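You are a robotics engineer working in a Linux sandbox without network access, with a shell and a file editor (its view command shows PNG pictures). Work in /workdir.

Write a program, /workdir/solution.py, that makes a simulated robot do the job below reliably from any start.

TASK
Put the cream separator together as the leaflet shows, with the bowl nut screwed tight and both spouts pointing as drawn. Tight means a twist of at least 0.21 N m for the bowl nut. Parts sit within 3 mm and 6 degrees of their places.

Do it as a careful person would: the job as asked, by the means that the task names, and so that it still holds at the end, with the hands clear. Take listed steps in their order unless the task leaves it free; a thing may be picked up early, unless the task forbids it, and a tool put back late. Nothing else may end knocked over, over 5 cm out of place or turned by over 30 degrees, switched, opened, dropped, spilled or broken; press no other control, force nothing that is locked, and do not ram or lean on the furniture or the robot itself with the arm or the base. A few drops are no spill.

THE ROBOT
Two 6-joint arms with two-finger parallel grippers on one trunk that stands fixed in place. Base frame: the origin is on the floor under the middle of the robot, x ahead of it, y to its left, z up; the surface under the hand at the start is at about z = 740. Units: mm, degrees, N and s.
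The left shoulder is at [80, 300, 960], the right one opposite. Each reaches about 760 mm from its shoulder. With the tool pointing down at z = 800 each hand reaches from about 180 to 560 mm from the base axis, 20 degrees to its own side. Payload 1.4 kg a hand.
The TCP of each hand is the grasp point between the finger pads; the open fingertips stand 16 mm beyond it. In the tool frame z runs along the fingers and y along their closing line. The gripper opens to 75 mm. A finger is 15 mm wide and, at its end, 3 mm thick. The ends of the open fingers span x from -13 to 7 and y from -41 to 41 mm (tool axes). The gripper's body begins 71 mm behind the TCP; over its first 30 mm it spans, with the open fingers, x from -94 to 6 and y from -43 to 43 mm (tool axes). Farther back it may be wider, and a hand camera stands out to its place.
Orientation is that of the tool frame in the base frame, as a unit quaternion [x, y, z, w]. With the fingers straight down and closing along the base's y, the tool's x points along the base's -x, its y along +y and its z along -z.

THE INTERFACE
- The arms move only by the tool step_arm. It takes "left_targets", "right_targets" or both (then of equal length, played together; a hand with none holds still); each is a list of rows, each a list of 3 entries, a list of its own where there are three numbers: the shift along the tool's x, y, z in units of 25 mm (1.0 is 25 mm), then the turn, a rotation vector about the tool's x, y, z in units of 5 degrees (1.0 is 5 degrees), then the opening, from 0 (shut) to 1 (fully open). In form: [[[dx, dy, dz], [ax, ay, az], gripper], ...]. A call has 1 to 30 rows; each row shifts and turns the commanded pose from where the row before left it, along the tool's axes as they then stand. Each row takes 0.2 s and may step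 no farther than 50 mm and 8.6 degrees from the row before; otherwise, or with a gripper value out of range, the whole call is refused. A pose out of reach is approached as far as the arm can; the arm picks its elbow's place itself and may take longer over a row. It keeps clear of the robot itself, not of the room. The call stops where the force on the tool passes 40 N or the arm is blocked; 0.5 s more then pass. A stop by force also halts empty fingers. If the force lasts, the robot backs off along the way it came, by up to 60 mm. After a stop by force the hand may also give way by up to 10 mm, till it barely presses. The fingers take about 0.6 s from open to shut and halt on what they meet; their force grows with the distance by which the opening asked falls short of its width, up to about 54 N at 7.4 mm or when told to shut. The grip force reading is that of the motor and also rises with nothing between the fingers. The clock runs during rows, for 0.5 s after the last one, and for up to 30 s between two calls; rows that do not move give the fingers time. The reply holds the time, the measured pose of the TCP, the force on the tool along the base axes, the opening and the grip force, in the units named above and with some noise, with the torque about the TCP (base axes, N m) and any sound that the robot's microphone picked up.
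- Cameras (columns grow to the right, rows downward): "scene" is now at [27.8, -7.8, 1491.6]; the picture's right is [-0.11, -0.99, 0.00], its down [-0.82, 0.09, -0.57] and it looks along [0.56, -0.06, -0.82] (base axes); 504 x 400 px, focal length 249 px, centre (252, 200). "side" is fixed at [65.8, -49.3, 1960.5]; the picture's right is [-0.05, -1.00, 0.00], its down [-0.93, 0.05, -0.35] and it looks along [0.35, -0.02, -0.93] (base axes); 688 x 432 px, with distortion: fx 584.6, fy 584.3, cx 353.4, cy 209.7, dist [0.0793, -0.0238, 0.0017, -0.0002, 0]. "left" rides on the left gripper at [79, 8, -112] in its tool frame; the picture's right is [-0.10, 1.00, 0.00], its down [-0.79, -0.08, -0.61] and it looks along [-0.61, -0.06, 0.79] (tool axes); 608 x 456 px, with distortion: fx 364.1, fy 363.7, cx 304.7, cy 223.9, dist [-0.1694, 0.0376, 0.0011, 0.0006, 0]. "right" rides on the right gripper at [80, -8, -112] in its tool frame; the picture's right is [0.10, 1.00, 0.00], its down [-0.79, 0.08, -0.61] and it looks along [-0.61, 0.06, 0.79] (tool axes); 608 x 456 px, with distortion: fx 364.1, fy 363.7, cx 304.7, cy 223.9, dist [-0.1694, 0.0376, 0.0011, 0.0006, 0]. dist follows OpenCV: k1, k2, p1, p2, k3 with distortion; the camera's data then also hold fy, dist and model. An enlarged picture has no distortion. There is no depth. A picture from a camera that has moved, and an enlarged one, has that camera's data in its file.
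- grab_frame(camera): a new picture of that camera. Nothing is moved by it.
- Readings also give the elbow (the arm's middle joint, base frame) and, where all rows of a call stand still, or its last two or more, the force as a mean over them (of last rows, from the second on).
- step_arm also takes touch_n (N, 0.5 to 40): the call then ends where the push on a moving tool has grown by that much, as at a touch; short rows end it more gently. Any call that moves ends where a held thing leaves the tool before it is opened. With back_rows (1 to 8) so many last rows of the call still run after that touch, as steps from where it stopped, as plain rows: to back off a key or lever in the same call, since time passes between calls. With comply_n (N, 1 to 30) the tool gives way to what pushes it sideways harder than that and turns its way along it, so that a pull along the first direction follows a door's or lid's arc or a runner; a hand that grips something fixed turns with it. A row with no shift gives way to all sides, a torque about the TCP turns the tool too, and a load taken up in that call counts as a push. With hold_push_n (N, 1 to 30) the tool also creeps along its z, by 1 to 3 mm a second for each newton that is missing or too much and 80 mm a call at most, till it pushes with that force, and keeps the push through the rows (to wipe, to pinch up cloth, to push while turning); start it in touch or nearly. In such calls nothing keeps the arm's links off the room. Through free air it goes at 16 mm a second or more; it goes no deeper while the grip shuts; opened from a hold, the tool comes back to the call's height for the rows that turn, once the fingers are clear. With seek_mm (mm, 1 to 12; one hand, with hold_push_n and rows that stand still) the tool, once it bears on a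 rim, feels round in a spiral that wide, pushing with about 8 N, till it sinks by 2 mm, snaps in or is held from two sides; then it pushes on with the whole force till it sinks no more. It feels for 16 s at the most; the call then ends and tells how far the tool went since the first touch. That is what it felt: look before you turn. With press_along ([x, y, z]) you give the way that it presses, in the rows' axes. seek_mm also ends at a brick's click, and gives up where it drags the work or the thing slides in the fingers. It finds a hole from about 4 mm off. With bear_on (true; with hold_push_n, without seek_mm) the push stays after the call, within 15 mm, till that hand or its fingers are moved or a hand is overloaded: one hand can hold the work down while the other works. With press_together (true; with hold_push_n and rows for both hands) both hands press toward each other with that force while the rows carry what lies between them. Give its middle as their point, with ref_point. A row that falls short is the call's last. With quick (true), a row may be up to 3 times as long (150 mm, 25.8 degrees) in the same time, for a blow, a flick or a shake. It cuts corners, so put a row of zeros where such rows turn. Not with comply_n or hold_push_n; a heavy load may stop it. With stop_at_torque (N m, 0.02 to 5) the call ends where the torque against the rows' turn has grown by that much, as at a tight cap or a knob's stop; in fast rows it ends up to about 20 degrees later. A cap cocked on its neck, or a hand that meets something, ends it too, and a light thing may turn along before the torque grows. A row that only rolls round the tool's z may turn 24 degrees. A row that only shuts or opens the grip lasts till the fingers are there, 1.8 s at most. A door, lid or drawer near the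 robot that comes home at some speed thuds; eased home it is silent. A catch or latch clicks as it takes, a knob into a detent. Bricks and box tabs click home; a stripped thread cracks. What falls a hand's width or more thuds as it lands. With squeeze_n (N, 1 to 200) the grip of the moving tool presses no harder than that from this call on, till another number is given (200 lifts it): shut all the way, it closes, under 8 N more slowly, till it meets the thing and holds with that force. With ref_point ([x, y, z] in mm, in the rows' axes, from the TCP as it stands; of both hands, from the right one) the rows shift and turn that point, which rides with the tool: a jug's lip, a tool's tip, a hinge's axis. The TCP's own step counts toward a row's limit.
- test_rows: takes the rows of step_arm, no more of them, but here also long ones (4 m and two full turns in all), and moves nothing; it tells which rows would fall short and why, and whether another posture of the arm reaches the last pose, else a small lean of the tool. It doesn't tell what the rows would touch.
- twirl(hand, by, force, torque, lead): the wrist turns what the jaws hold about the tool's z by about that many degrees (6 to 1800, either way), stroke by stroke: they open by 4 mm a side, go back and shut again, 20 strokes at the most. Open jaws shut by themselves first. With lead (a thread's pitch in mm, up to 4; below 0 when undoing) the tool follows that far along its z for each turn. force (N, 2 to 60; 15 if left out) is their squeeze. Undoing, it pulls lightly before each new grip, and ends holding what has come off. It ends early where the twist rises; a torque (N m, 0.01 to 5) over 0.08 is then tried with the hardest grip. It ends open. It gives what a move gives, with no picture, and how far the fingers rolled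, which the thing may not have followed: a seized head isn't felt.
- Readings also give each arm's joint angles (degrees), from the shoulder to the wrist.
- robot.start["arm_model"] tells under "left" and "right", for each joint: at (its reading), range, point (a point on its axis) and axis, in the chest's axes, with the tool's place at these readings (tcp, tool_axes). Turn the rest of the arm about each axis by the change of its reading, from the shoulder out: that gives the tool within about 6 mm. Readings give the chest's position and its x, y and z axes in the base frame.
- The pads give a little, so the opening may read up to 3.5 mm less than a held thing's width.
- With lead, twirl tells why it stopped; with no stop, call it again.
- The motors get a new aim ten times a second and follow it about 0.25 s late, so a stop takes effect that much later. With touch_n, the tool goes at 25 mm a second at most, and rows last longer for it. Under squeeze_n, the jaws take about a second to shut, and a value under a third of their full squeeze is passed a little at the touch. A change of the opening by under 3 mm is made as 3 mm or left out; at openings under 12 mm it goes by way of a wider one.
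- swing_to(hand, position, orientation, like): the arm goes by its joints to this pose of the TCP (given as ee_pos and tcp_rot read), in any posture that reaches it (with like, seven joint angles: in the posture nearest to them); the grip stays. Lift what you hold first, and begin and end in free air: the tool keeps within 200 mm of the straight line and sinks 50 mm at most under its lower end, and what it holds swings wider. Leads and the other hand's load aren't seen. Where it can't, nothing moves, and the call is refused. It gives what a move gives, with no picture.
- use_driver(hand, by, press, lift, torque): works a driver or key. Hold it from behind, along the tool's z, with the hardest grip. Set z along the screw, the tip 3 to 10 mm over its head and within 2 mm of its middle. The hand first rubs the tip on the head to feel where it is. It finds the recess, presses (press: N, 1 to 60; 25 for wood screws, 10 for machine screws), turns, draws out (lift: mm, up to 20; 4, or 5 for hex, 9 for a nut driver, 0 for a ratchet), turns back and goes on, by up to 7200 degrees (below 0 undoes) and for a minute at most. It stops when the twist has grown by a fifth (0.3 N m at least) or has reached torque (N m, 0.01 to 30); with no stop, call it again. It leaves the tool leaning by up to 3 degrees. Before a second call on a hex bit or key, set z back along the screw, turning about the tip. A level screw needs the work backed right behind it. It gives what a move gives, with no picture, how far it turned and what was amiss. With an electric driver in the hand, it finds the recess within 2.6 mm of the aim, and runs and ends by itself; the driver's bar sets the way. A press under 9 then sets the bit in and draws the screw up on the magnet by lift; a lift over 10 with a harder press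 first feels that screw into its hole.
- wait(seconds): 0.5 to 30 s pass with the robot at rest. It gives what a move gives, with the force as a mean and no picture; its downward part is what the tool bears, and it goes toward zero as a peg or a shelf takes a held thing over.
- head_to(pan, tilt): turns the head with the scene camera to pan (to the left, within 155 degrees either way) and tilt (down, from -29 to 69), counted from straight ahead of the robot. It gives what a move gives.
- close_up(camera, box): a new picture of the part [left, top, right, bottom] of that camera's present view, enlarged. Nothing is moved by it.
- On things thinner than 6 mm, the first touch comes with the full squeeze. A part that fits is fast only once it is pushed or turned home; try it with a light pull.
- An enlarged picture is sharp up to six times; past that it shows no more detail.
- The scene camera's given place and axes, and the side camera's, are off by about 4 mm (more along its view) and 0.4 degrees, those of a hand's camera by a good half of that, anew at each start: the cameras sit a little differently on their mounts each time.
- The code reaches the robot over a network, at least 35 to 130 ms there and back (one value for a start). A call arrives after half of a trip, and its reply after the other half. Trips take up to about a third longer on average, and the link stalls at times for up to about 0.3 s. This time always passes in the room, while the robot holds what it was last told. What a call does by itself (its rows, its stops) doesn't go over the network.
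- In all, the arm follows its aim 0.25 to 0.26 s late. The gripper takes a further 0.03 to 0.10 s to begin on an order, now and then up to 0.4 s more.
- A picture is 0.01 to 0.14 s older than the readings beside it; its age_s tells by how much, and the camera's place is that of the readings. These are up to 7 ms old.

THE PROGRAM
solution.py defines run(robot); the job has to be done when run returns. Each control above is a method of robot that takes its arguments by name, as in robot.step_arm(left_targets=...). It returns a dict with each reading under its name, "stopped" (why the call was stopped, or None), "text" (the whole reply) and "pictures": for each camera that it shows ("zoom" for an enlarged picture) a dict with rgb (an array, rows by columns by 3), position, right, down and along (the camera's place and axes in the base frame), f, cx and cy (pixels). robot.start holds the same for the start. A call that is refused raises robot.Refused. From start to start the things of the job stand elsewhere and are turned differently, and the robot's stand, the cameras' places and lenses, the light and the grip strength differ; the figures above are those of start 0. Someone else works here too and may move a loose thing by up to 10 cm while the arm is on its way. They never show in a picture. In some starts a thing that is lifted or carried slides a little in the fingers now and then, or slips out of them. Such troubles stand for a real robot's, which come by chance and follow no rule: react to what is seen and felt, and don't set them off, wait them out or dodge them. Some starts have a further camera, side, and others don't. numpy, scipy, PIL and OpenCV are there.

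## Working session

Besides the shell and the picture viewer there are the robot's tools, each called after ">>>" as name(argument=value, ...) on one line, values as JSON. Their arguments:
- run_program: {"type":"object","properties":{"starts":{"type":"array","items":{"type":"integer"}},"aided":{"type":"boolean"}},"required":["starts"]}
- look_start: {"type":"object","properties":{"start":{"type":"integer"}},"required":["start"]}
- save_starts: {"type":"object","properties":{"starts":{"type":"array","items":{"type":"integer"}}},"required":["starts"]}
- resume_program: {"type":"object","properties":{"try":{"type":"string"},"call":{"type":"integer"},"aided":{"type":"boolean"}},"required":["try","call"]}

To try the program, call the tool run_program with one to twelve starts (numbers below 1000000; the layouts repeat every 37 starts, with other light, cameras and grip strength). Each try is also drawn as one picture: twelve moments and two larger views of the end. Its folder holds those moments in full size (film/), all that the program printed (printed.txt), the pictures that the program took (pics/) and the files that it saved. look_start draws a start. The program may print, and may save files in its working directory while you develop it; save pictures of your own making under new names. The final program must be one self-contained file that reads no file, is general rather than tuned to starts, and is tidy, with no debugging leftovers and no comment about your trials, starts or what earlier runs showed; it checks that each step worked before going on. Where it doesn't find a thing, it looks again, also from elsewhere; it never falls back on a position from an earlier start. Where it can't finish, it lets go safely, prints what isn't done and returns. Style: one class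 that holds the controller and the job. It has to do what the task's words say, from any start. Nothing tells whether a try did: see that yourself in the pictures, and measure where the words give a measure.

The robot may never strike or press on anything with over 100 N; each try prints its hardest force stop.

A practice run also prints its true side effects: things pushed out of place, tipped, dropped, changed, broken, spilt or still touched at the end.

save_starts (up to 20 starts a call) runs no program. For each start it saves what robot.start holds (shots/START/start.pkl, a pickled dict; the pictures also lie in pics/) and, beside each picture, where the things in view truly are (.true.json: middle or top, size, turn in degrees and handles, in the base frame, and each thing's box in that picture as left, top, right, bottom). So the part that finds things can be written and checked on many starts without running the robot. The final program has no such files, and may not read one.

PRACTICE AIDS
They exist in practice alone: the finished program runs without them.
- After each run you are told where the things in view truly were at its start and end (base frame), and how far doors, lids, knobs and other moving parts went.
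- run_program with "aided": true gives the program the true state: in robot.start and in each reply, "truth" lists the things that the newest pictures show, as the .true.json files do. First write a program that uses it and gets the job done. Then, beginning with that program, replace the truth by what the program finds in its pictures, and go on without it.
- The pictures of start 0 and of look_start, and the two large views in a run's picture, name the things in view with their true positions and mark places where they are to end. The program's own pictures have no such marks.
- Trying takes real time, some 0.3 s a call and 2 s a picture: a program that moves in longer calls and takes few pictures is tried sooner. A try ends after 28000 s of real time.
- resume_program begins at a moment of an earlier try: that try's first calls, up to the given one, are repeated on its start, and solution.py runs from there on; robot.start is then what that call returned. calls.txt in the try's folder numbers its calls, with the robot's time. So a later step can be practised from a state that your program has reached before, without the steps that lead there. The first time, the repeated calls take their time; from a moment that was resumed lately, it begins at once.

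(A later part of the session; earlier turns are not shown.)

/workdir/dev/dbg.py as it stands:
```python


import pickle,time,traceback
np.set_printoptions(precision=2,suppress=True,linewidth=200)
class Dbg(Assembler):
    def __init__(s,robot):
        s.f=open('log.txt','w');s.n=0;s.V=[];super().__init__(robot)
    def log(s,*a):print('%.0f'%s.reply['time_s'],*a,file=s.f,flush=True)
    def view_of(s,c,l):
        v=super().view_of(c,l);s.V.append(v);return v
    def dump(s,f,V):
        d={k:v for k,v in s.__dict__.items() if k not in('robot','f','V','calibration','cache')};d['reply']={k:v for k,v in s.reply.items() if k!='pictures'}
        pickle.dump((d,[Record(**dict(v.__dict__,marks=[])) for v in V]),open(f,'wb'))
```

```bash
cd /workdir && ls -la src dev && wc -l src/* && cat dev/mk.sh && cat src/a_geo.py
```

```text
dev:
total 222216
drwxr-xr-x 2 agent agent     4096 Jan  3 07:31 .
drwxr-xr-x 9 agent agent     4096 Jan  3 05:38 ..
-rw-r--r-- 1 agent agent       55 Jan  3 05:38 b.sh
-rw-r--r-- 1 agent agent     6751 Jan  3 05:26 ba.py
-rw-r--r-- 1 agent agent       50 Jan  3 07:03 build.sh
-rw-r--r-- 1 agent agent 38891053 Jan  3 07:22 c1.pkl
-rw-r--r-- 1 agent agent 39143755 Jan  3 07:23 c19.pkl
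-rw-r--r-- 1 agent agent 38277669 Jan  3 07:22 c8.pkl
-rw-r--r-- 1 agent agent      238 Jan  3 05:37 cal0.py
-rw-r--r-- 1 agent agent   756538 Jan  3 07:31 col.pkl
-rw-r--r-- 1 agent agent     1285 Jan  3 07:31 col.py
-rw-r--r-- 1 agent agent     3838 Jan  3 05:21 core0.py
-rw-r--r-- 1 agent agent     1383 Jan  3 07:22 corner.py
-rw-r--r-- 1 agent agent      627 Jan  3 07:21 dbg.py
-rw-r--r-- 1 agent agent     1162 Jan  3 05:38 dry.py
-rw-r--r-- 1 agent agent      955 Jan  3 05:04 e1.py
-rw-r--r-- 1 agent agent     3002 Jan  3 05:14 e2.py
-rw-r--r-- 1 agent agent      941 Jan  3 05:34 e3.py
-rw-r--r-- 1 agent agent     2061 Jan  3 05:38 e4.py
-rw-r--r-- 1 agent agent     1789 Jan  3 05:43 e5.py
-rw-r--r-- 1 agent agent     1109 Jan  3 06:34 e6.py
-rw-r--r-- 1 agent agent     1242 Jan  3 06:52 e7.py
-rw-r--r-- 1 agent agent     2696 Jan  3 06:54 e8.py
-rw-r--r-- 1 agent agent      330 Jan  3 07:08 ed.py
-rw-r--r-- 1 agent agent     1365 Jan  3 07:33 feas.py
-rw-r--r-- 1 agent agent     2582 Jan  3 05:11 fitk.py
-rw-r--r-- 1 agent agent    86697 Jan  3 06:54 keep.pkl
-rw-r--r-- 1 agent agent     4083 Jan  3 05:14 kin.py
-rw-r--r-- 1 agent agent    20272 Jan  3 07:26 lay.pkl
-rw-r--r-- 1 agent agent     1032 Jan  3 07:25 lay.py
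-rw-r--r-- 1 agent agent      120 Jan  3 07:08 mk.sh
-rw-r--r-- 1 agent agent     6413 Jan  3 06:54 mot.py
-rw-r--r-- 1 agent agent     3919 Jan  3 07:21 off.py
-rw-r--r-- 1 agent agent     2000 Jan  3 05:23 prof.py
-rw-r--r-- 1 agent agent      686 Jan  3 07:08 r1.py
-rw-r--r-- 1 agent agent     4242 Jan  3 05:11 sfm.py
-rw-r--r-- 1 agent agent   294068 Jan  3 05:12 sfm_005_start0.pkl
-rw-r--r-- 1 agent agent   298223 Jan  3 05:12 sfm_005_start2.pkl
-rw-r--r-- 1 agent agent   295160 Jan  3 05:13 sfm_005_start3.pkl
-rw-r--r-- 1 agent agent    74765 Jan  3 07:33 sol.py
-rw-r--r-- 1 agent agent      502 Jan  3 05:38 sv.py
-rw-r--r-- 1 agent agent      258 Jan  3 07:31 t.py
-rw-r--r-- 1 agent agent    91975 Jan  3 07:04 truth.pkl
-rw-r--r-- 1 agent agent  4036127 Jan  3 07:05 tv0.pkl
-rw-r--r-- 1 agent agent  4556276 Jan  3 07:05 tv2.pkl
-rw-r--r-- 1 agent agent  3889322 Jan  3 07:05 tv3.pkl
-rw-r--r-- 1 agent agent      631 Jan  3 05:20 util.py
-rw-r--r-- 1 agent agent 96645185 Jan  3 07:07 v006.pkl
-rw-r--r-- 1 agent agent    10544 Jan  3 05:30 x.npy

src:
total 100
drwxr-xr-x 2 agent agent  4096 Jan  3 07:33 .
drwxr-xr-x 9 agent agent  4096 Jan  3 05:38 ..
-rw-r--r-- 1 agent agent  8428 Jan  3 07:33 a_geo.py
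-rw-r--r-- 1 agent agent 10953 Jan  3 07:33 b_shapes.py
-rw-r--r-- 1 agent agent  5084 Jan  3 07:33 c_pics.py
-rw-r--r-- 1 agent agent  2168 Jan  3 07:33 d_parts.py
-rw-r--r-- 1 agent agent 13920 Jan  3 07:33 e_see.py
-rw-r--r-- 1 agent agent  7152 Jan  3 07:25 f_find.py
-rw-r--r-- 1 agent agent  7798 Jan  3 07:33 g_move.py
-rw-r--r-- 1 agent agent  5366 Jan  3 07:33 h_plan.py
-rw-r--r-- 1 agent agent 13896 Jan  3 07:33 j_job.py
  205 src/a_geo.py
  179 src/b_shapes.py
  119 src/c_pics.py
   44 src/d_parts.py
  235 src/e_see.py
  127 src/f_find.py
  138 src/g_move.py
   88 src/h_plan.py
  281 src/j_job.py
 1416 total
cd /workdir/dev; cat ../src/[a-z]_*.py dbg.py $1 > ../solution.py; python -m pyflakes ../solution.py 2>/dev/null | head
"""Put the cream separator together.

Both arms are calibrated from pictures of the parts. Each part is then measured,
gripped, measured again in the hand, lowered to its seat and checked there.
Units are mm, degrees, N and s; poses are 4 x 4 matrices in the base frame.
"""
from itertools import product
from types import SimpleNamespace as Record

import cv2
import numpy as np
from numpy.linalg import inv, norm
from scipy.spatial import ConvexHull
from scipy.spatial.transform import Rotation

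# ------------------------------------------------------------------ geometry

UP = np.array([0.0, 0.0, 1.0])


def rot(vector):
    return cv2.Rodrigues(np.radians(np.asarray(vector, float)))[0]


def rotvec(matrix):
    return Rotation.from_matrix(matrix[:3, :3]).as_rotvec(degrees=True)


def pose(position=(0, 0, 0), turn=(0, 0, 0)):
    matrix = np.eye(4)
    matrix[:3, :3] = turn if np.ndim(turn) == 2 else rot(turn)
    matrix[:3, 3] = position
    return matrix


def nudge(change):
    """The pose of a six-vector: a turn, then a shift."""
    return pose(change[3:], change[:3])


def apply(matrix, points):
    return np.asarray(points) @ matrix[:3, :3].T + matrix[:3, 3]


def raised(matrix, height):
    return pose(height * UP) @ matrix


def swung(matrix, centre, angle):
    """A pose turned about the vertical through a centre."""
    return pose(centre, angle * UP) @ pose(-np.asarray(centre)) @ matrix


def blend(start, end, share):
    turn = rot(share * rotvec(end @ inv(start))) @ start[:3, :3]
    return pose(start[:3, 3] + share * (end - start)[:3, 3], turn)


def unit(vectors):
    return vectors / np.maximum(norm(vectors, axis=-1, keepdims=True), 1e-9)


def bearing(vector):
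    return np.degrees(np.arctan2(vector[1], vector[0]))


def lean(matrix):
    return np.degrees(np.arccos(np.clip(matrix[2, 2], -1, 1)))


def wrap(angle):
    return (angle + 180) % 360 - 180


def local_twists(matrix):
    """World twists (columns) of small turns and shifts along a pose's own axes."""
    axes = matrix[:3, :3].T
    spin = np.radians(axes)
    return np.block([[spin, np.cross(matrix[:3, 3], spin)], [np.zeros((3, 3)), axes]]).T


# ------------------------------------------------------------------ the arms

HANDS = ("left", "right")
OTHER = {"left": "right", "right": "left"}
SHOULDER = {"left": np.array([60.0, 300, 960]), "right": np.array([60.0, -300, 960])}
JOINT_SIGN = {"left": np.array([-1, 1, 1, 1, 1, 1]), "right": np.array([1, 1, 1, 1, -1, -1])}
JOINT_ZERO = np.array([0, 0, 90, 90, 90, 0])
JOINT_LOW = np.array([-140, -80, -84, -170, -80, -112])
JOINT_HIGH = np.array([140, 112, 80, -5, 80, 112])
STICTION = np.array([0.08, 0.55, 0.25, 0.15, 0.2, 0.15])
FLEX = np.array([0, 0.042, 0.035, 0.2, 0.45, 0.3])
BACKLASH = np.array([-0.13, -0.03, 0, -0.015, -0.03, -0.03])
LINKS = [(0, 0, 0), (20, 0, 0), (0, 0, 264), (245, 0, 60), (0, 0, -74), (0, 0, 0)]
AXES = np.eye(3)[[2, 1, 1, 1, 0, 2]]
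MASSES = np.array([0, 1.4, 1.0, 0.45, 0.4, 0.8])
MASS_CENTRES = np.array([(0, 0, 0), (0, 0, 130), (120, 0, 55), (0, 0, -50), (0, 0, -10), (-10, 0, -80)])
FLANGE_TO_TOOL = pose((-44, 0, -166.3), (0, 180, 0))
MOUNT = {"left": pose((79.15, 7.35, -111.49), (-28.43, -31.35, 91.72)),
         "right": pose((79.5, -7.71, -112.14), (-30.57, -27.7, 81.08))}
PARK = {"left": np.array([75.0, -10, 10, -25, 0, 0]), "right": np.array([-75.0, -10, 10, -25, 0, 0])}
SPAN = 75.0


def chain(hand, angles):
    """The frames of the six joints and of the tool."""
    frames = [pose(SHOULDER[hand])]
    for link, axis, angle in zip(LINKS, AXES, angles):
        frames.append(frames[-1] @ pose(link, axis * angle))
    return np.array(frames[1:] + [frames[-1] @ FLANGE_TO_TOOL])


def forward(hand, angles):
    return chain(hand, angles)[-1]


def inverse(hand, tool):
    """The elbow-up joint angles for a tool pose, or None beyond reach."""
    flange = tool @ inv(FLANGE_TO_TOOL)
    wrist = flange[:3, 3] - SHOULDER[hand]
    swing = bearing(wrist)
    turn = rot(-swing * UP) @ flange[:3, :3]
    pitch = np.arctan2(turn[0, 2], turn[2, 2])
    out, rise = norm(wrist[:2]) - 20 + 74 * np.sin(pitch), wrist[2] + 74 * np.cos(pitch)
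    upper, fore, reach = 264, np.hypot(245, 60), np.hypot(out, rise)
    if not 30 < reach < upper + fore - 0.2:
        return None
    lift = np.arctan2(out, rise) - np.arccos((upper**2 + reach**2 - fore**2) / (2 * upper * reach))
    elbow = np.arcsin((upper**2 + fore**2 - reach**2) / (2 * upper * fore)) + np.arctan2(60, 245)
    side, roll = -np.arcsin(np.clip(turn[1, 2], -1, 1)), np.arctan2(turn[1, 0], turn[1, 1])
    return np.r_[swing, np.degrees([lift, elbow, pitch - lift - elbow, side, roll])]


def joint_twists(frames):
    """World twists (columns) of one degree at each joint."""
    spin = np.radians(np.einsum("jab,jb->ja", frames[:6, :3, :3], AXES))
    return np.c_[spin, np.cross(frames[:6, :3, 3], spin)].T


def jacobian(frames, point):
    """Turn (degrees) and shift of a point on the tool for one degree at each joint."""
    twists = joint_twists(frames)
    return np.r_[np.degrees(twists[:3]), twists[3:] + np.cross(twists[:3].T, point).T]


def gravity(frames):
    """The torque of the arm's weight about each joint (N m)."""
    centres = np.einsum("jab,jb->ja", frames[:6, :3, :3], MASS_CENTRES) + frames[:6, :3, 3]
    twists = np.degrees(joint_twists(frames))
    rise = twists[5, :, None] + np.outer(twists[0], centres[:, 1]) - np.outer(twists[1], centres[:, 0])
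    return -9.81e-3 * np.triu(rise) @ MASSES


def read_joints(reply, hand):
    """Joint angles, refined by the finer reading of the tool's pose."""
    angles = (np.delete(reply[hand + "_joint angles"], 2) - JOINT_ZERO) * JOINT_SIGN[hand]
    tool = pose(reply[hand + "_ee_pos"], Rotation.from_quat(reply[hand + "_tcp_rot"]).as_matrix())
    frames = chain(hand, angles)
    error = np.r_[rotvec(tool @ inv(frames[-1])), (tool - frames[-1])[:3, 3]]
    slope = jacobian(frames, tool[:3, 3])
    weighted = slope.T / np.repeat([0.06, 0.08], 3) ** 2
    return angles + np.linalg.solve(weighted @ slope + np.eye(6) / 0.035**2, weighted @ error)


def room(angles):
    """How far the joints are from the ends of their working range."""
    return min((angles - JOINT_LOW).min(), (JOINT_HIGH - angles).min())


def lifted(hand, angles, height, stiffness):
    """A like posture with the tool at least so high, drawn in or, the less the stiffer, tipped up as needed."""
    tool, outward = forward(hand, angles), rot(angles[0] * UP)
    for pull, tip in sorted(product(range(0, 250, 30), range(0, 50, 8)), key=lambda pair: pair[0] + stiffness * pair[1]):
        position = tool[:3, 3] + max(0, height - tool[2, 3]) * UP - pull * outward[:, 0]
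        higher = inverse(hand, pose(position, rot(-tip * outward[:, 1]) @ tool[:3, :3]))
        if higher is not None and room(higher) > min(room(angles), 0) - 0.1:
            return higher
    return angles


def paced(hand, corners):
    """Postures one row apart along a polygon in joint space, starting and ending gently."""
    dense = np.vstack([np.linspace(a, b, 5, endpoint=False) for a, b in zip(corners, corners[1:])] + corners[-1:])
    tools = [forward(hand, angles) for angles in dense]
    time = np.cumsum([0] + [max(norm((b - a)[:3, 3]) / 34, norm(rotvec(inv(a) @ b)) / 7.5) for a, b in zip(tools, tools[1:])])
    count = int(time[-1]) + 3
    way = np.cumsum([0] + [min(3, i + 1, count - i) for i in range(count)] + [0])
    return np.array([np.interp(way / way[-1] * time[-1], time, joint) for joint in dense.T]).T


def hand_balls(hand, opening):
    """Balls (x, y, z, radius) that fill the fingers, the gripper's body and its camera."""
    balls = [(81, MOUNT[hand][1, 3], -115, 18), (50, 0, -122, 13), (22, 0, -122, 13), (-44, 0, -125, 45), (-44, 0, -166, 45)]
    balls += product((-76, -44, -12), (-27, 0, 27), [-86], [22])
    for z in (14.5, 11, 7, 2, -4, -11, -19, -28, -39, -52, -64):
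        half = np.interp(z, (-53, -13, 15), (12, 3.8, 1.5))
        back = np.interp(z, (-53, -18, 15), (-94, -38, -4.5))
        for x in np.linspace(back + half, 6.5 - half, int((6.5 - back) / (2.2 * half))):
            balls += [(x, side * (opening / 2 + half), z, half) for side in (1, -1)]
    return np.array(balls)


def slanted(position, heading, tilt):
    """The tool pointing down, with its tip swung out by a tilt toward a heading."""
    return pose(position, rot(heading * UP) @ rot((0, 180 - tilt, 0)))
```

```bash
cd /workdir && cat src/b_shapes.py src/c_pics.py src/d_parts.py
```

```text
# ------------------------------------------------------------------ shapes

TABLE = 740.0
PERCH = {"disc": 23, "neck": 23, "ring": 9, "plug": 16}
PEGS = np.array([(x, y, 0) for x in (-41, 41) for y in (123, 41, -41, -123)])
PARTS = ("bottom", "ring", "cone") + ("disc",) * 7 + ("neck", "hood", "nut", "milk", "cream", "chamber", "float", "tank", "plug")
SEARCH_ORDER = ("tank", "milk", "cream", "chamber", "float", "plug", "disc", "neck", "bottom", "hood", "cone", "ring", "nut")
POINTED = {"base": 16, "rest": 90, "milk": 180, "cream": 180}


def box(x, y, z):
    return np.array(list(product(x, y, z)), float)


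def polyline(*points):
    return list(zip(points, points[1:]))


def rectangle(x, y, z):
    return polyline((x[0], y[0], z), (x[1], y[0], z), (x[1], y[1], z), (x[0], y[1], z), (x[0], y[0], z))


def shape(colour, profile=(), smooth=(), lines=(), blocks=(), patches=()):
    """A turned profile (radius, height), with straight edges and convex blocks added.

    The profile runs anticlockwise; its corners listed in smooth show no edge.
    Patches are points on the blocks that show the colour too.
    """
    profile = np.array(profile, float).reshape(-1, 2)
    corners = np.vstack([np.c_[side * profile[:, 0], 0 * profile[:, 0], profile[:, 1]] for side in (1, -1)] + list(blocks))
    middle = (corners.min(0) + corners.max(0)) / 2
    return Record(colour=colour, profile=profile, smooth=smooth, lines=np.array(lines, float).reshape(-1, 2, 3),
                  blocks=blocks, hulls=[np.unique(ConvexHull(block).equations.round(5), axis=0) for block in blocks],
                  patches=np.reshape(patches, (-1, 3)), middle=middle, bound=norm(corners - middle, axis=1).max(),
                  radius=profile[:, 0].max(initial=0), height=corners[:, 2].max())


def cup(colour, height, inside, **extras):
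    """One of the parts that stack on the base's rim."""
    wall = [(47.8, 0), (49.6, 0), (52, 3.1), (52, 6.5), (56, 6.5), (56, height), (54.2, height), (52.4, height - 2.1)]
    return shape(colour, wall + inside + [(47.8, 0)], smooth=(0, 6), **extras)


def spout(colour, height, inside, root, tip):
    """A cup with a channel along x, given by the height of its underside at its root and tip."""
    def along(y, z):
        return np.r_[box([55], y, root + np.array(z)), box([122.3], y, tip + np.array(z))]

    lines = [along([side * y], [z]) for side in (1, -1) for y, z in ((9, 0), (9, 16), (6.8, 16))]
    lines += [box([122.3], [9 * side], (tip, tip + 16)) for side in (1, -1)]
    blocks = [along((-8.9, 8.9), (0.1, 2)), along((6.9, 8.9), (0.1, 15.9)), along((-6.9, -8.9), (0.1, 15.9))]
    patches = [np.linspace(*along([side * y], [z]), 8)[1:] for side in (1, -1) for y, z in ((9.2, 8), (6.6, 9), (2, 2.3))]
    return cup(colour, height, inside, lines=lines, blocks=blocks, patches=patches)


def finger(side):
    """A finger, with its pad in the plane y = 0."""
    mirror = np.array([1, side, 1])
    tip, waist = box((-4.5, 6.5), (0, 3.3), [15.8]), box((-33, 6.5), (1, 8.2), [-13])
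    knee, root = box((-62, 6.5), (2, 18.2), [-37]), box((-94, 6.5), (3, 25), (-53, -70))
    lines = [((6.5, 3.8, 12), (6.5, 7.6, -10)), ((6.5, 10.3, -18), (6.5, 21.95, -46)),
             ((-6.5, 0, 13), (-14, 0, 5)), ((-24, 0.55, -5), (-44, 2.05, -24))]
    return shape("black", lines=np.array(lines) * mirror,
                 blocks=[np.r_[a, b] * mirror for a, b in polyline(tip, waist, knee, root)])


SHAPES = {
    "base": shape("red", [(0, 0), (70, 7.6), (57, 100), (56.9, 111.5), (54, 111.6), (52.5, 109.5), (52.5, 99.5), (12, 99.6),
                          (12.2, 105.6), (6.4, 105.6), (6.5, 112.8), (3.3, 118.4), (0, 120)], smooth=(2,),
                  lines=rectangle((-79.7, 79.7), (-79.7, 79.7), 5.6), blocks=[box((-79, 79), (-79, 79), (0, 5))]),
    "bottom": shape("steel", [(0, 0), (34.9, 0.1), (35.1, 10.3), (33.5, 10.2), (31.9, 8.7), (31.8, 4.5), (10.9, 4.4), (10.9, 16.4),
                              (7, 16.5), (7, 77), (5.4, 79.5), (0, 79.5)], smooth=(3,)),
    "ring": shape("black", [(27.2, 0), (30.3, 0), (30.9, 0.6), (31, 3.2), (30.3, 4), (27.2, 4), (26.5, 3.3), (26.5, 0.6), (27.2, 0)],
                  smooth=(0, 1, 4, 5, 8)),
    "cone": shape("white", [(22, 0), (24.1, 0.3), (15.1, 8), (10.6, 8), (10.6, 35.3), (8.3, 38.5), (7.3, 38.4), (7.4, 6), (22, 0)],
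                  smooth=(0, 2, 5, 7, 8)),
    "disc": shape("steel", [(24, 0), (26, 0.6), (15.4, 9.8), (10.9, 9.8), (10.9, 8), (15, 8), (24, 0)], smooth=(0, 4, 5, 6)),
    "neck": shape("brass", [(24, 0), (26, 0.6), (15.4, 9.8), (13.5, 9.8), (13.6, 20.6), (10.9, 20.6), (10.8, 8), (15, 8), (24, 0)],
                  smooth=(0, 7, 8)),
    "hood": shape("steel", [(29, 0), (31.3, 0.2), (31.4, 34.3), (17.5, 46.7), (17.6, 58), (7.3, 58.4), (7.3, 55), (15, 55), (15, 45),
                            (29, 33), (29, 0)], smooth=(0, 6, 7, 8, 9, 10)),
    "nut": shape("brass", [(7.2, 0), (15.7, 0.3), (15.9, 10.5), (14.9, 11.6), (7.2, 11.6), (7.2, 0)], smooth=(0, 5)),
    "milk": spout("blue", 58.5, [(52.6, 41), (24.5, 54.6), (25, 51.7), (48, 40.3)], 38, 31.2),
    "cream": spout("yellow", 33.5, [(52.6, 14.5), (21.7, 19.5), (21.8, 17), (48, 13)], 12, 3.1),
    "chamber": cup("white", 42.6, [(52.6, 9.3), (34, 9.3), (34, 18.5), (31, 18.5), (31, 9.3), (4.3, 9.3), (4.5, 6.5), (48, 6.5)]),
    "float": shape("orange", [(0, 0), (26.4, 0), (29, 2.6), (29, 9.6), (26, 12.6), (7, 12.6), (7, 24.6), (5.5, 26.1), (0, 26.1)]),
    "tank": shape("steel", [(47.8, 0), (49.6, 0), (52, 3.1), (52, 6.5), (57, 6.5), (73, 14), (84, 30), (88, 50), (88.2, 84.1),
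                            (85.3, 84.1), (85, 50), (81, 31), (71, 16), (55, 9), (10, 9), (10, 28), (7, 28), (5.7, 25),
                            (5.7, 6), (48, 6), (47.8, 0)], smooth=(0, 4, 5, 6, 7, 10, 11, 12, 13)),
    "plug": shape("green", [(0, 0), (3.5, 0), (5.5, 4), (5.5, 17), (10, 17), (10, 18.8), (4.4, 22.9), (4.5, 67.4), (9, 71.5),
                            (9, 89.5), (0, 90)]),
    "rack": shape(None, [(12, 12), (12, 34), (6.5, 34), (6.5, 12)],
                  blocks=[box((-80, 80), (-162, 162), (0, 12))] + [peg + box((-6, 6), (-6, 6), (12, 37)) for peg in PEGS]),
    "rest": shape(None, lines=rectangle((-37, 37), (9, 16), 9) + rectangle((-37, 37), (-16, -9), 9),
                  blocks=[box((-37, 37), (-16, 16), (0, 8.8))]),
    "finger+": finger(1),
    "finger-": finger(-1),
    "stand": shape(None, blocks=[box((-100, 169), (-429, 429), (700, 854))]),
    "shoulder": shape(None, [(0, -200), (88, -200), (88, 75), (0, 75)]),
    "palm": shape(None, blocks=[box((-94, 6.5), (-43, 43), (-64, -100))]),
}


def outline(form, eye, step):
    """Points, tangents and surface normals along a shape's edges and its silhouette from an eye."""
    rows = [np.zeros((0, 9))]
    sides = np.diff(form.profile, axis=0)
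    normals = unit(sides[:, ::-1] * (1, -1))
    facing = np.arctan2(eye[1], eye[0])

    def turned(angle, *sections):
        return [np.c_[r * np.cos(angle), r * np.sin(angle), z + 0 * angle] for r, z in sections]

    for i, corner in enumerate(form.profile):
        if corner[0] > 1 and i not in form.smooth:
            angle = facing + np.linspace(0, 2 * np.pi, int(np.clip(2 * np.pi * corner[0] / step, 10, 120)), endpoint=False)
            point, normal = turned(angle, corner, unit(normals[max(i - 1, 0):i + 1].sum(0)))
            rows.append(np.c_[point, -np.sin(angle), np.cos(angle), 0 * angle, normal])
    for corner, side, normal in zip(form.profile, sides, normals):
        if normal[0] > 0.01 and norm(side) > 2.5:
            cosine = (corner[0] - normal[1] * (eye[2] - corner[1]) / normal[0]) / max(norm(eye[:2]), 1e-6)
            if abs(cosine) < 1:
                count = int(max(1, 1.5 * norm(side) / step))
                section = corner + np.outer(np.tile(np.arange(count) + 0.5, 2) / count, side)
                angle = facing + np.arccos(cosine) * np.repeat((1, -1), count)
                rows.append(np.hstack(turned(angle, section.T, unit(side), normal)))
    for start, end in form.lines:
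        count = int(max(1, norm(end - start) / step))
        point = start + np.outer((np.arange(count) + 0.5) / count, end - start)
        rows.append(np.c_[point, np.tile(unit(end - start), (count, 1)), 15 * unit(eye - point)])
    return np.split(np.vstack(rows), 3, axis=1)


def surface(form, count):
    """Points spread evenly over the turned surface, just outside it."""
    sides = np.diff(form.profile, axis=0)
    area = np.r_[0, np.cumsum(norm(sides, axis=1) * (form.profile[1:, 0] + form.profile[:-1, 0]))]
    along = np.interp((np.arange(count) + 0.5) / count * area[-1], area, np.arange(len(area)))
    index = along.astype(int)
    r, z = (form.profile[index] + sides[index] * (along % 1)[:, None] + 0.2 * unit(sides[index, ::-1] * (1, -1))).T
    angle = 2.39996 * np.arange(count)
    return np.r_[np.c_[r * np.cos(angle), r * np.sin(angle), z], form.patches]


def hides(form, eye, points):
    """Which points a shape hides from an eye, all in the shape's frame."""
    hidden = np.zeros(len(points), bool)
    rays = unit(eye - points)
    near = np.flatnonzero(norm(np.cross(form.middle - points, rays), axis=1) < form.bound + 1)
    if len(near) and len(form.profile):
        (px, py, pz), (dx, dy, dz) = points[near].T[..., None], rays[near].T[..., None]
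        (r0, z0), (dr, rise) = form.profile[:-1].T, np.diff(form.profile, axis=0).T
        rise = np.where(abs(rise) < 0.01, 0.01, rise)
        radius, growth = r0 + dr / rise * (pz - z0), dr / rise * dz
        a, b, c = dx**2 + dy**2 - growth**2, px * dx + py * dy - radius * growth, px**2 + py**2 - radius**2
        square = b * b - a * c
        for sign in (1, -1):
            way = (sign * np.sqrt(abs(square)) - b) / (a + 1e-12)
            hidden[near] |= ((square > 0) & (way > 0.05) & (abs((pz + way * dz - z0) / rise - 0.5) <= 0.5)
                             & (way < norm(eye - points[near], axis=1)[:, None])).any(1)
    for hull in form.hulls if len(near) else ():
        here, there = points[near] @ hull[:, :3].T + hull[:, 3], hull[:, :3] @ eye + hull[:, 3]
        way = here / (here - there + 1e-12)
        hidden[near] |= np.where(here > there, way, 0).max(1, initial=0) < np.where(here < there, way, 1).min(1, initial=1)
    return hidden


def distance(form, points):
    """The distance of points from a shape's surface; at its blocks a lower bound."""
    gaps = [(points @ hull[:, :3].T + hull[:, 3]).max(1) for hull in form.hulls]
    if len(form.profile):
        (r0, z0), (dr, dz) = form.profile[:-1].T, np.diff(form.profile, axis=0).T
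        r, z = np.hypot(points[:, :1], points[:, 1:2]) - r0, points[:, 2:] - z0
        share = np.clip((r * dr + z * dz) / (dr**2 + dz**2), 0, 1)
        inside = (((z >= 0) != (z >= dz)) & ((z * dr - r * dz) * dz > 0)).sum(1) % 2
        gaps.append(np.hypot(r - share * dr, z - share * dz).min(1) * (1 - 2 * inside))
    return np.min(gaps, axis=0)


# ------------------------------------------------------------------ pictures

# Brightness, redness and yellowness against the table's wood: the middle and the spread.
COLOURS = {
    "red": ((-0.85, 0.68, 0.17), (0.9, 0.37, 0.35)),
    "orange": ((-0.2, 0.36, 0.4), (0.7, 0.24, 0.45)),
    "yellow": ((-0.3, 0.0, 0.42), (0.8, 0.14, 0.33)),
    "brass": ((-0.45, 0.12, 0.7), (1.0, 0.27, 0.55)),
    "green": ((-0.55, -0.48, -0.17), (0.8, 0.33, 0.33)),
    "blue": ((-0.7, -0.42, -0.78), (1.1, 0.33, 0.45)),
    "white": ((0.15, -0.11, -0.29), (0.75, 0.13, 0.22)),
    "steel": ((0.0, -0.13, -0.32), (1.0, 0.16, 0.29)),
    "black": ((-1.5, 0.0, -0.05), (0.95, 0.3, 0.5)),
}


def unknown(spread):
    """Quantities to be estimated, with their prior spread about zero."""
    return Record(value=np.zeros(len(spread)), spread=np.maximum(spread, 1e-3))


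def body(kind, anchor, spread=(0, 0, 0, 15, 15, 0), hand=None):
    """A thing whose pose is anchor, a fitted change, then offset; in a hand, counted from its tool."""
    return Record(kind=kind, form=SHAPES[kind], anchor=anchor, change=unknown(spread), offset=np.eye(4), hand=hand)


def set_down(thing, place, spread=(0, 0, 0, 0, 0, 0)):
    thing.anchor, thing.change, thing.offset, thing.hand = place, unknown(spread), np.eye(4), None


def placed(thing):
    return thing.anchor @ nudge(thing.change.value) @ thing.offset


def spot(thing):
    return placed(thing)[:3, 3]


def without(things, *others):
    return [thing for thing in things if not any(thing is other for other in others)]


def grid(*ranges):
    return np.stack(np.meshgrid(*ranges, indexing="ij"), -1).reshape(-1, len(ranges)).astype(float)


def steps(reach, step):
    return np.arange(-int(reach / step), int(reach / step) + 1) * step


def project(lens, points):
    depth = np.maximum(points[..., 2], 1)
    x, y = points[..., 0] / depth, points[..., 1] / depth
    if lens.get("dist") is not None:
        k1, k2, p1, p2, k3 = map(float, lens["dist"])
        square = np.minimum(x * x + y * y, 2)
        gain = 1 + square * (k1 + square * (k2 + square * k3)) + 2 * p1 * y + 2 * p2 * x
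        x, y = x * gain + p2 * square, y * gain + p1 * square
    return np.stack([x * lens["f"] + lens["cx"] - 0.5, y * lens.get("fy", lens["f"]) + lens["cy"] - 0.5], -1)


def in_picture(lens, points, border=4):
    pixels = project(lens, points)
    size = np.array(lens["rgb"].shape[1::-1])
    return (points[..., 2] > 30) & (pixels > border).all(-1) & (pixels < size - 1 - border).all(-1)


def across(lens, to_camera, points, tangents):
    """The pixels of edge points and the edges' normals in the picture."""
    pixels = project(lens, apply(to_camera, points))
    along = unit(project(lens, apply(to_camera, points + 0.01 * tangents)) - pixels)
    return pixels, along[:, ::-1] * (1, -1)


def sample(image, pixels):
    pixels = pixels.astype(np.float32, copy=False)
    return np.concatenate([cv2.remap(image, pixels[i:i + 30000], None, cv2.INTER_LINEAR) for i in range(0, len(pixels), 30000)])


def tones(rgb, floor=60):
    """Logarithmic brightness, redness and yellowness; the floor damps the grain of dark pixels."""
    logs = cv2.GaussianBlur(rgb + np.float32(floor), (0, 0), 0.7)
    return cv2.transform(np.log(logs, out=logs), np.array([[1 / 3, 1 / 3, 1 / 3], [1, -1, 0], [0.5, 0.5, -1]]))


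def edge_field(rgb, blur):
    """Edge strength and direction, as a vector at twice the edge's angle."""
    field, power = np.zeros((*rgb.shape[:2], 2), np.float32), 0.12**2
    for channel in cv2.split(tones(rgb)):
        gx, gy = (cv2.Sobel(channel, -1, *order, scale=0.25) for order in ((1, 0), (0, 1)))
        field[..., 0] += gx * gx - gy * gy
        field[..., 1] += 2 * gx * gy
        power += gx * gx + gy * gy
    field *= float(np.hypot(1, 0.7 * blur)) / power[..., None]
    return cv2.GaussianBlur(field, (0, 0), blur)


def colour_field(rgb, colour, wood):
    middle, spread = np.array(COLOURS[colour])
    excess = cv2.transform(tones(rgb, 12), np.c_[np.diag(1 / spread), -(middle + wood) / spread])
    return 1 / (1 + np.einsum("ijk,ijk->ij", excess, excess) ** 3)


def find_edges(image, pixels, normals, reach):
    """The offsets and strengths of the four strongest edges along each normal."""
    line = np.arange(-reach - 2, reach + 3)
    spots = pixels[:, None] + line[:, None] * normals[:, None]
    limit = np.array(image.shape[1::-1]) - 1
    strip = np.array([sample(image, np.clip(spots + k * normals[:, None, ::-1] * (1, -1), 0, limit)) for k in range(-2, 3)])
    mean = strip.mean(0)
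    slope = norm(mean[:, 2:] - mean[:, :-2], axis=2)
    crossing = norm(strip[3] - strip[1], axis=2)[:, 2:-2]
    before, here, after = slope[:, :-2], slope[:, 1:-1], slope[:, 2:]
    peak = (here > before) & (here >= after) & (here > 0.035) & (crossing < 0.6 * here + 0.02)
    offset = line[2:-2] + peak * 0.5 * (before - after) / np.minimum(before - 2 * here + after, -1e-9)
    best = np.argsort(-here * peak, axis=1)[:, :4]
    return np.take_along_axis(offset, best, 1), np.take_along_axis(here * peak, best, 1)


# ------------------------------------------------------------------ handling


def handling(height, point, width, opening, force, seat, stops, wall=0.0, drop=0.0, tilts=(15, 70), heading=None):
    """How a part is taken and fitted.

    It is gripped at a height over its foot, with a point of the tool, across its axis or on
    a wall at that radius. Its foot pauses at the stops, and is let go a drop above its seat;
    these heights count from the table. A heading is counted from the base's.
    """
    return Record(**locals())


HANDLING = {
    "bottom": handling(34, (1, 0, 8), 14, 42, 200, 105.7, [126]),
    "ring": handling(2, (2, 0, 12), 4, 18, 10, 110.5, [192, 128], wall=28.8, drop=10, tilts=(10, 45)),
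    "cone": handling(25, (1, 0, 8), 21, 45, 25, 122.3, [188]),
    "disc": handling(1, (2, 0, 10), 52, 66, 10, 123.8, [188, 158], drop=5, tilts=(5, 45)),
    "neck": handling(17.5, (2, 0, 10), 27, 45, 15, 144.8, [188, 158], tilts=(5, 55)),
    "hood": handling(53.5, (2, 0, 9), 35, 55, 30, 114.8, [190, 138]),
    "nut": handling(7.5, (3, 0, 11), 32, 48, 14, 185, [190], tilts=(5, 45)),
    "milk": handling(53.5, (0, 0, 10), 4, 17, 200, 105, [192, 118], wall=54.3, heading=90),
    "cream": handling(27, (0, 0, 8), 4, 18, 200, 157, [192, 170], wall=54.3, heading=-90),
    "chamber": handling(33, (-1, 0, 7), 4, 20, 200, 184, [197], wall=54.3),
    "float": handling(20.5, (2, 0, 10), 14, 34, 20, 193.3, [232, 208], tilts=(5, 55)),
    "tank": handling(71, (-3, 0, 3), 4, 22, 200, 220, [233], wall=86.7),
    "plug": handling(81, (1, 0, 8), 18, 38, 25, 231, [254]),
}
TWISTS = {"bottom": 65, "nut": 70}
PITCH = 2.0


def grasp(kind, foot, heading, tilt, side):
    """The tool's pose for gripping an upright part."""
    way = HANDLING[kind]
    return slanted(foot + way.height * UP, heading, tilt) @ pose((0, side * way.wall, 0) - np.array(way.point))


def approach(kind, tool, steep=False):
    """The tool's poses for a look at a part, just above it, and in its grasp."""
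    above = raised(tool, min(SHAPES[kind].height - HANDLING[kind].height + 17, 36))
    return raised(above, 25) if steep else above @ pose((0, 0, -45)), above, tool
```

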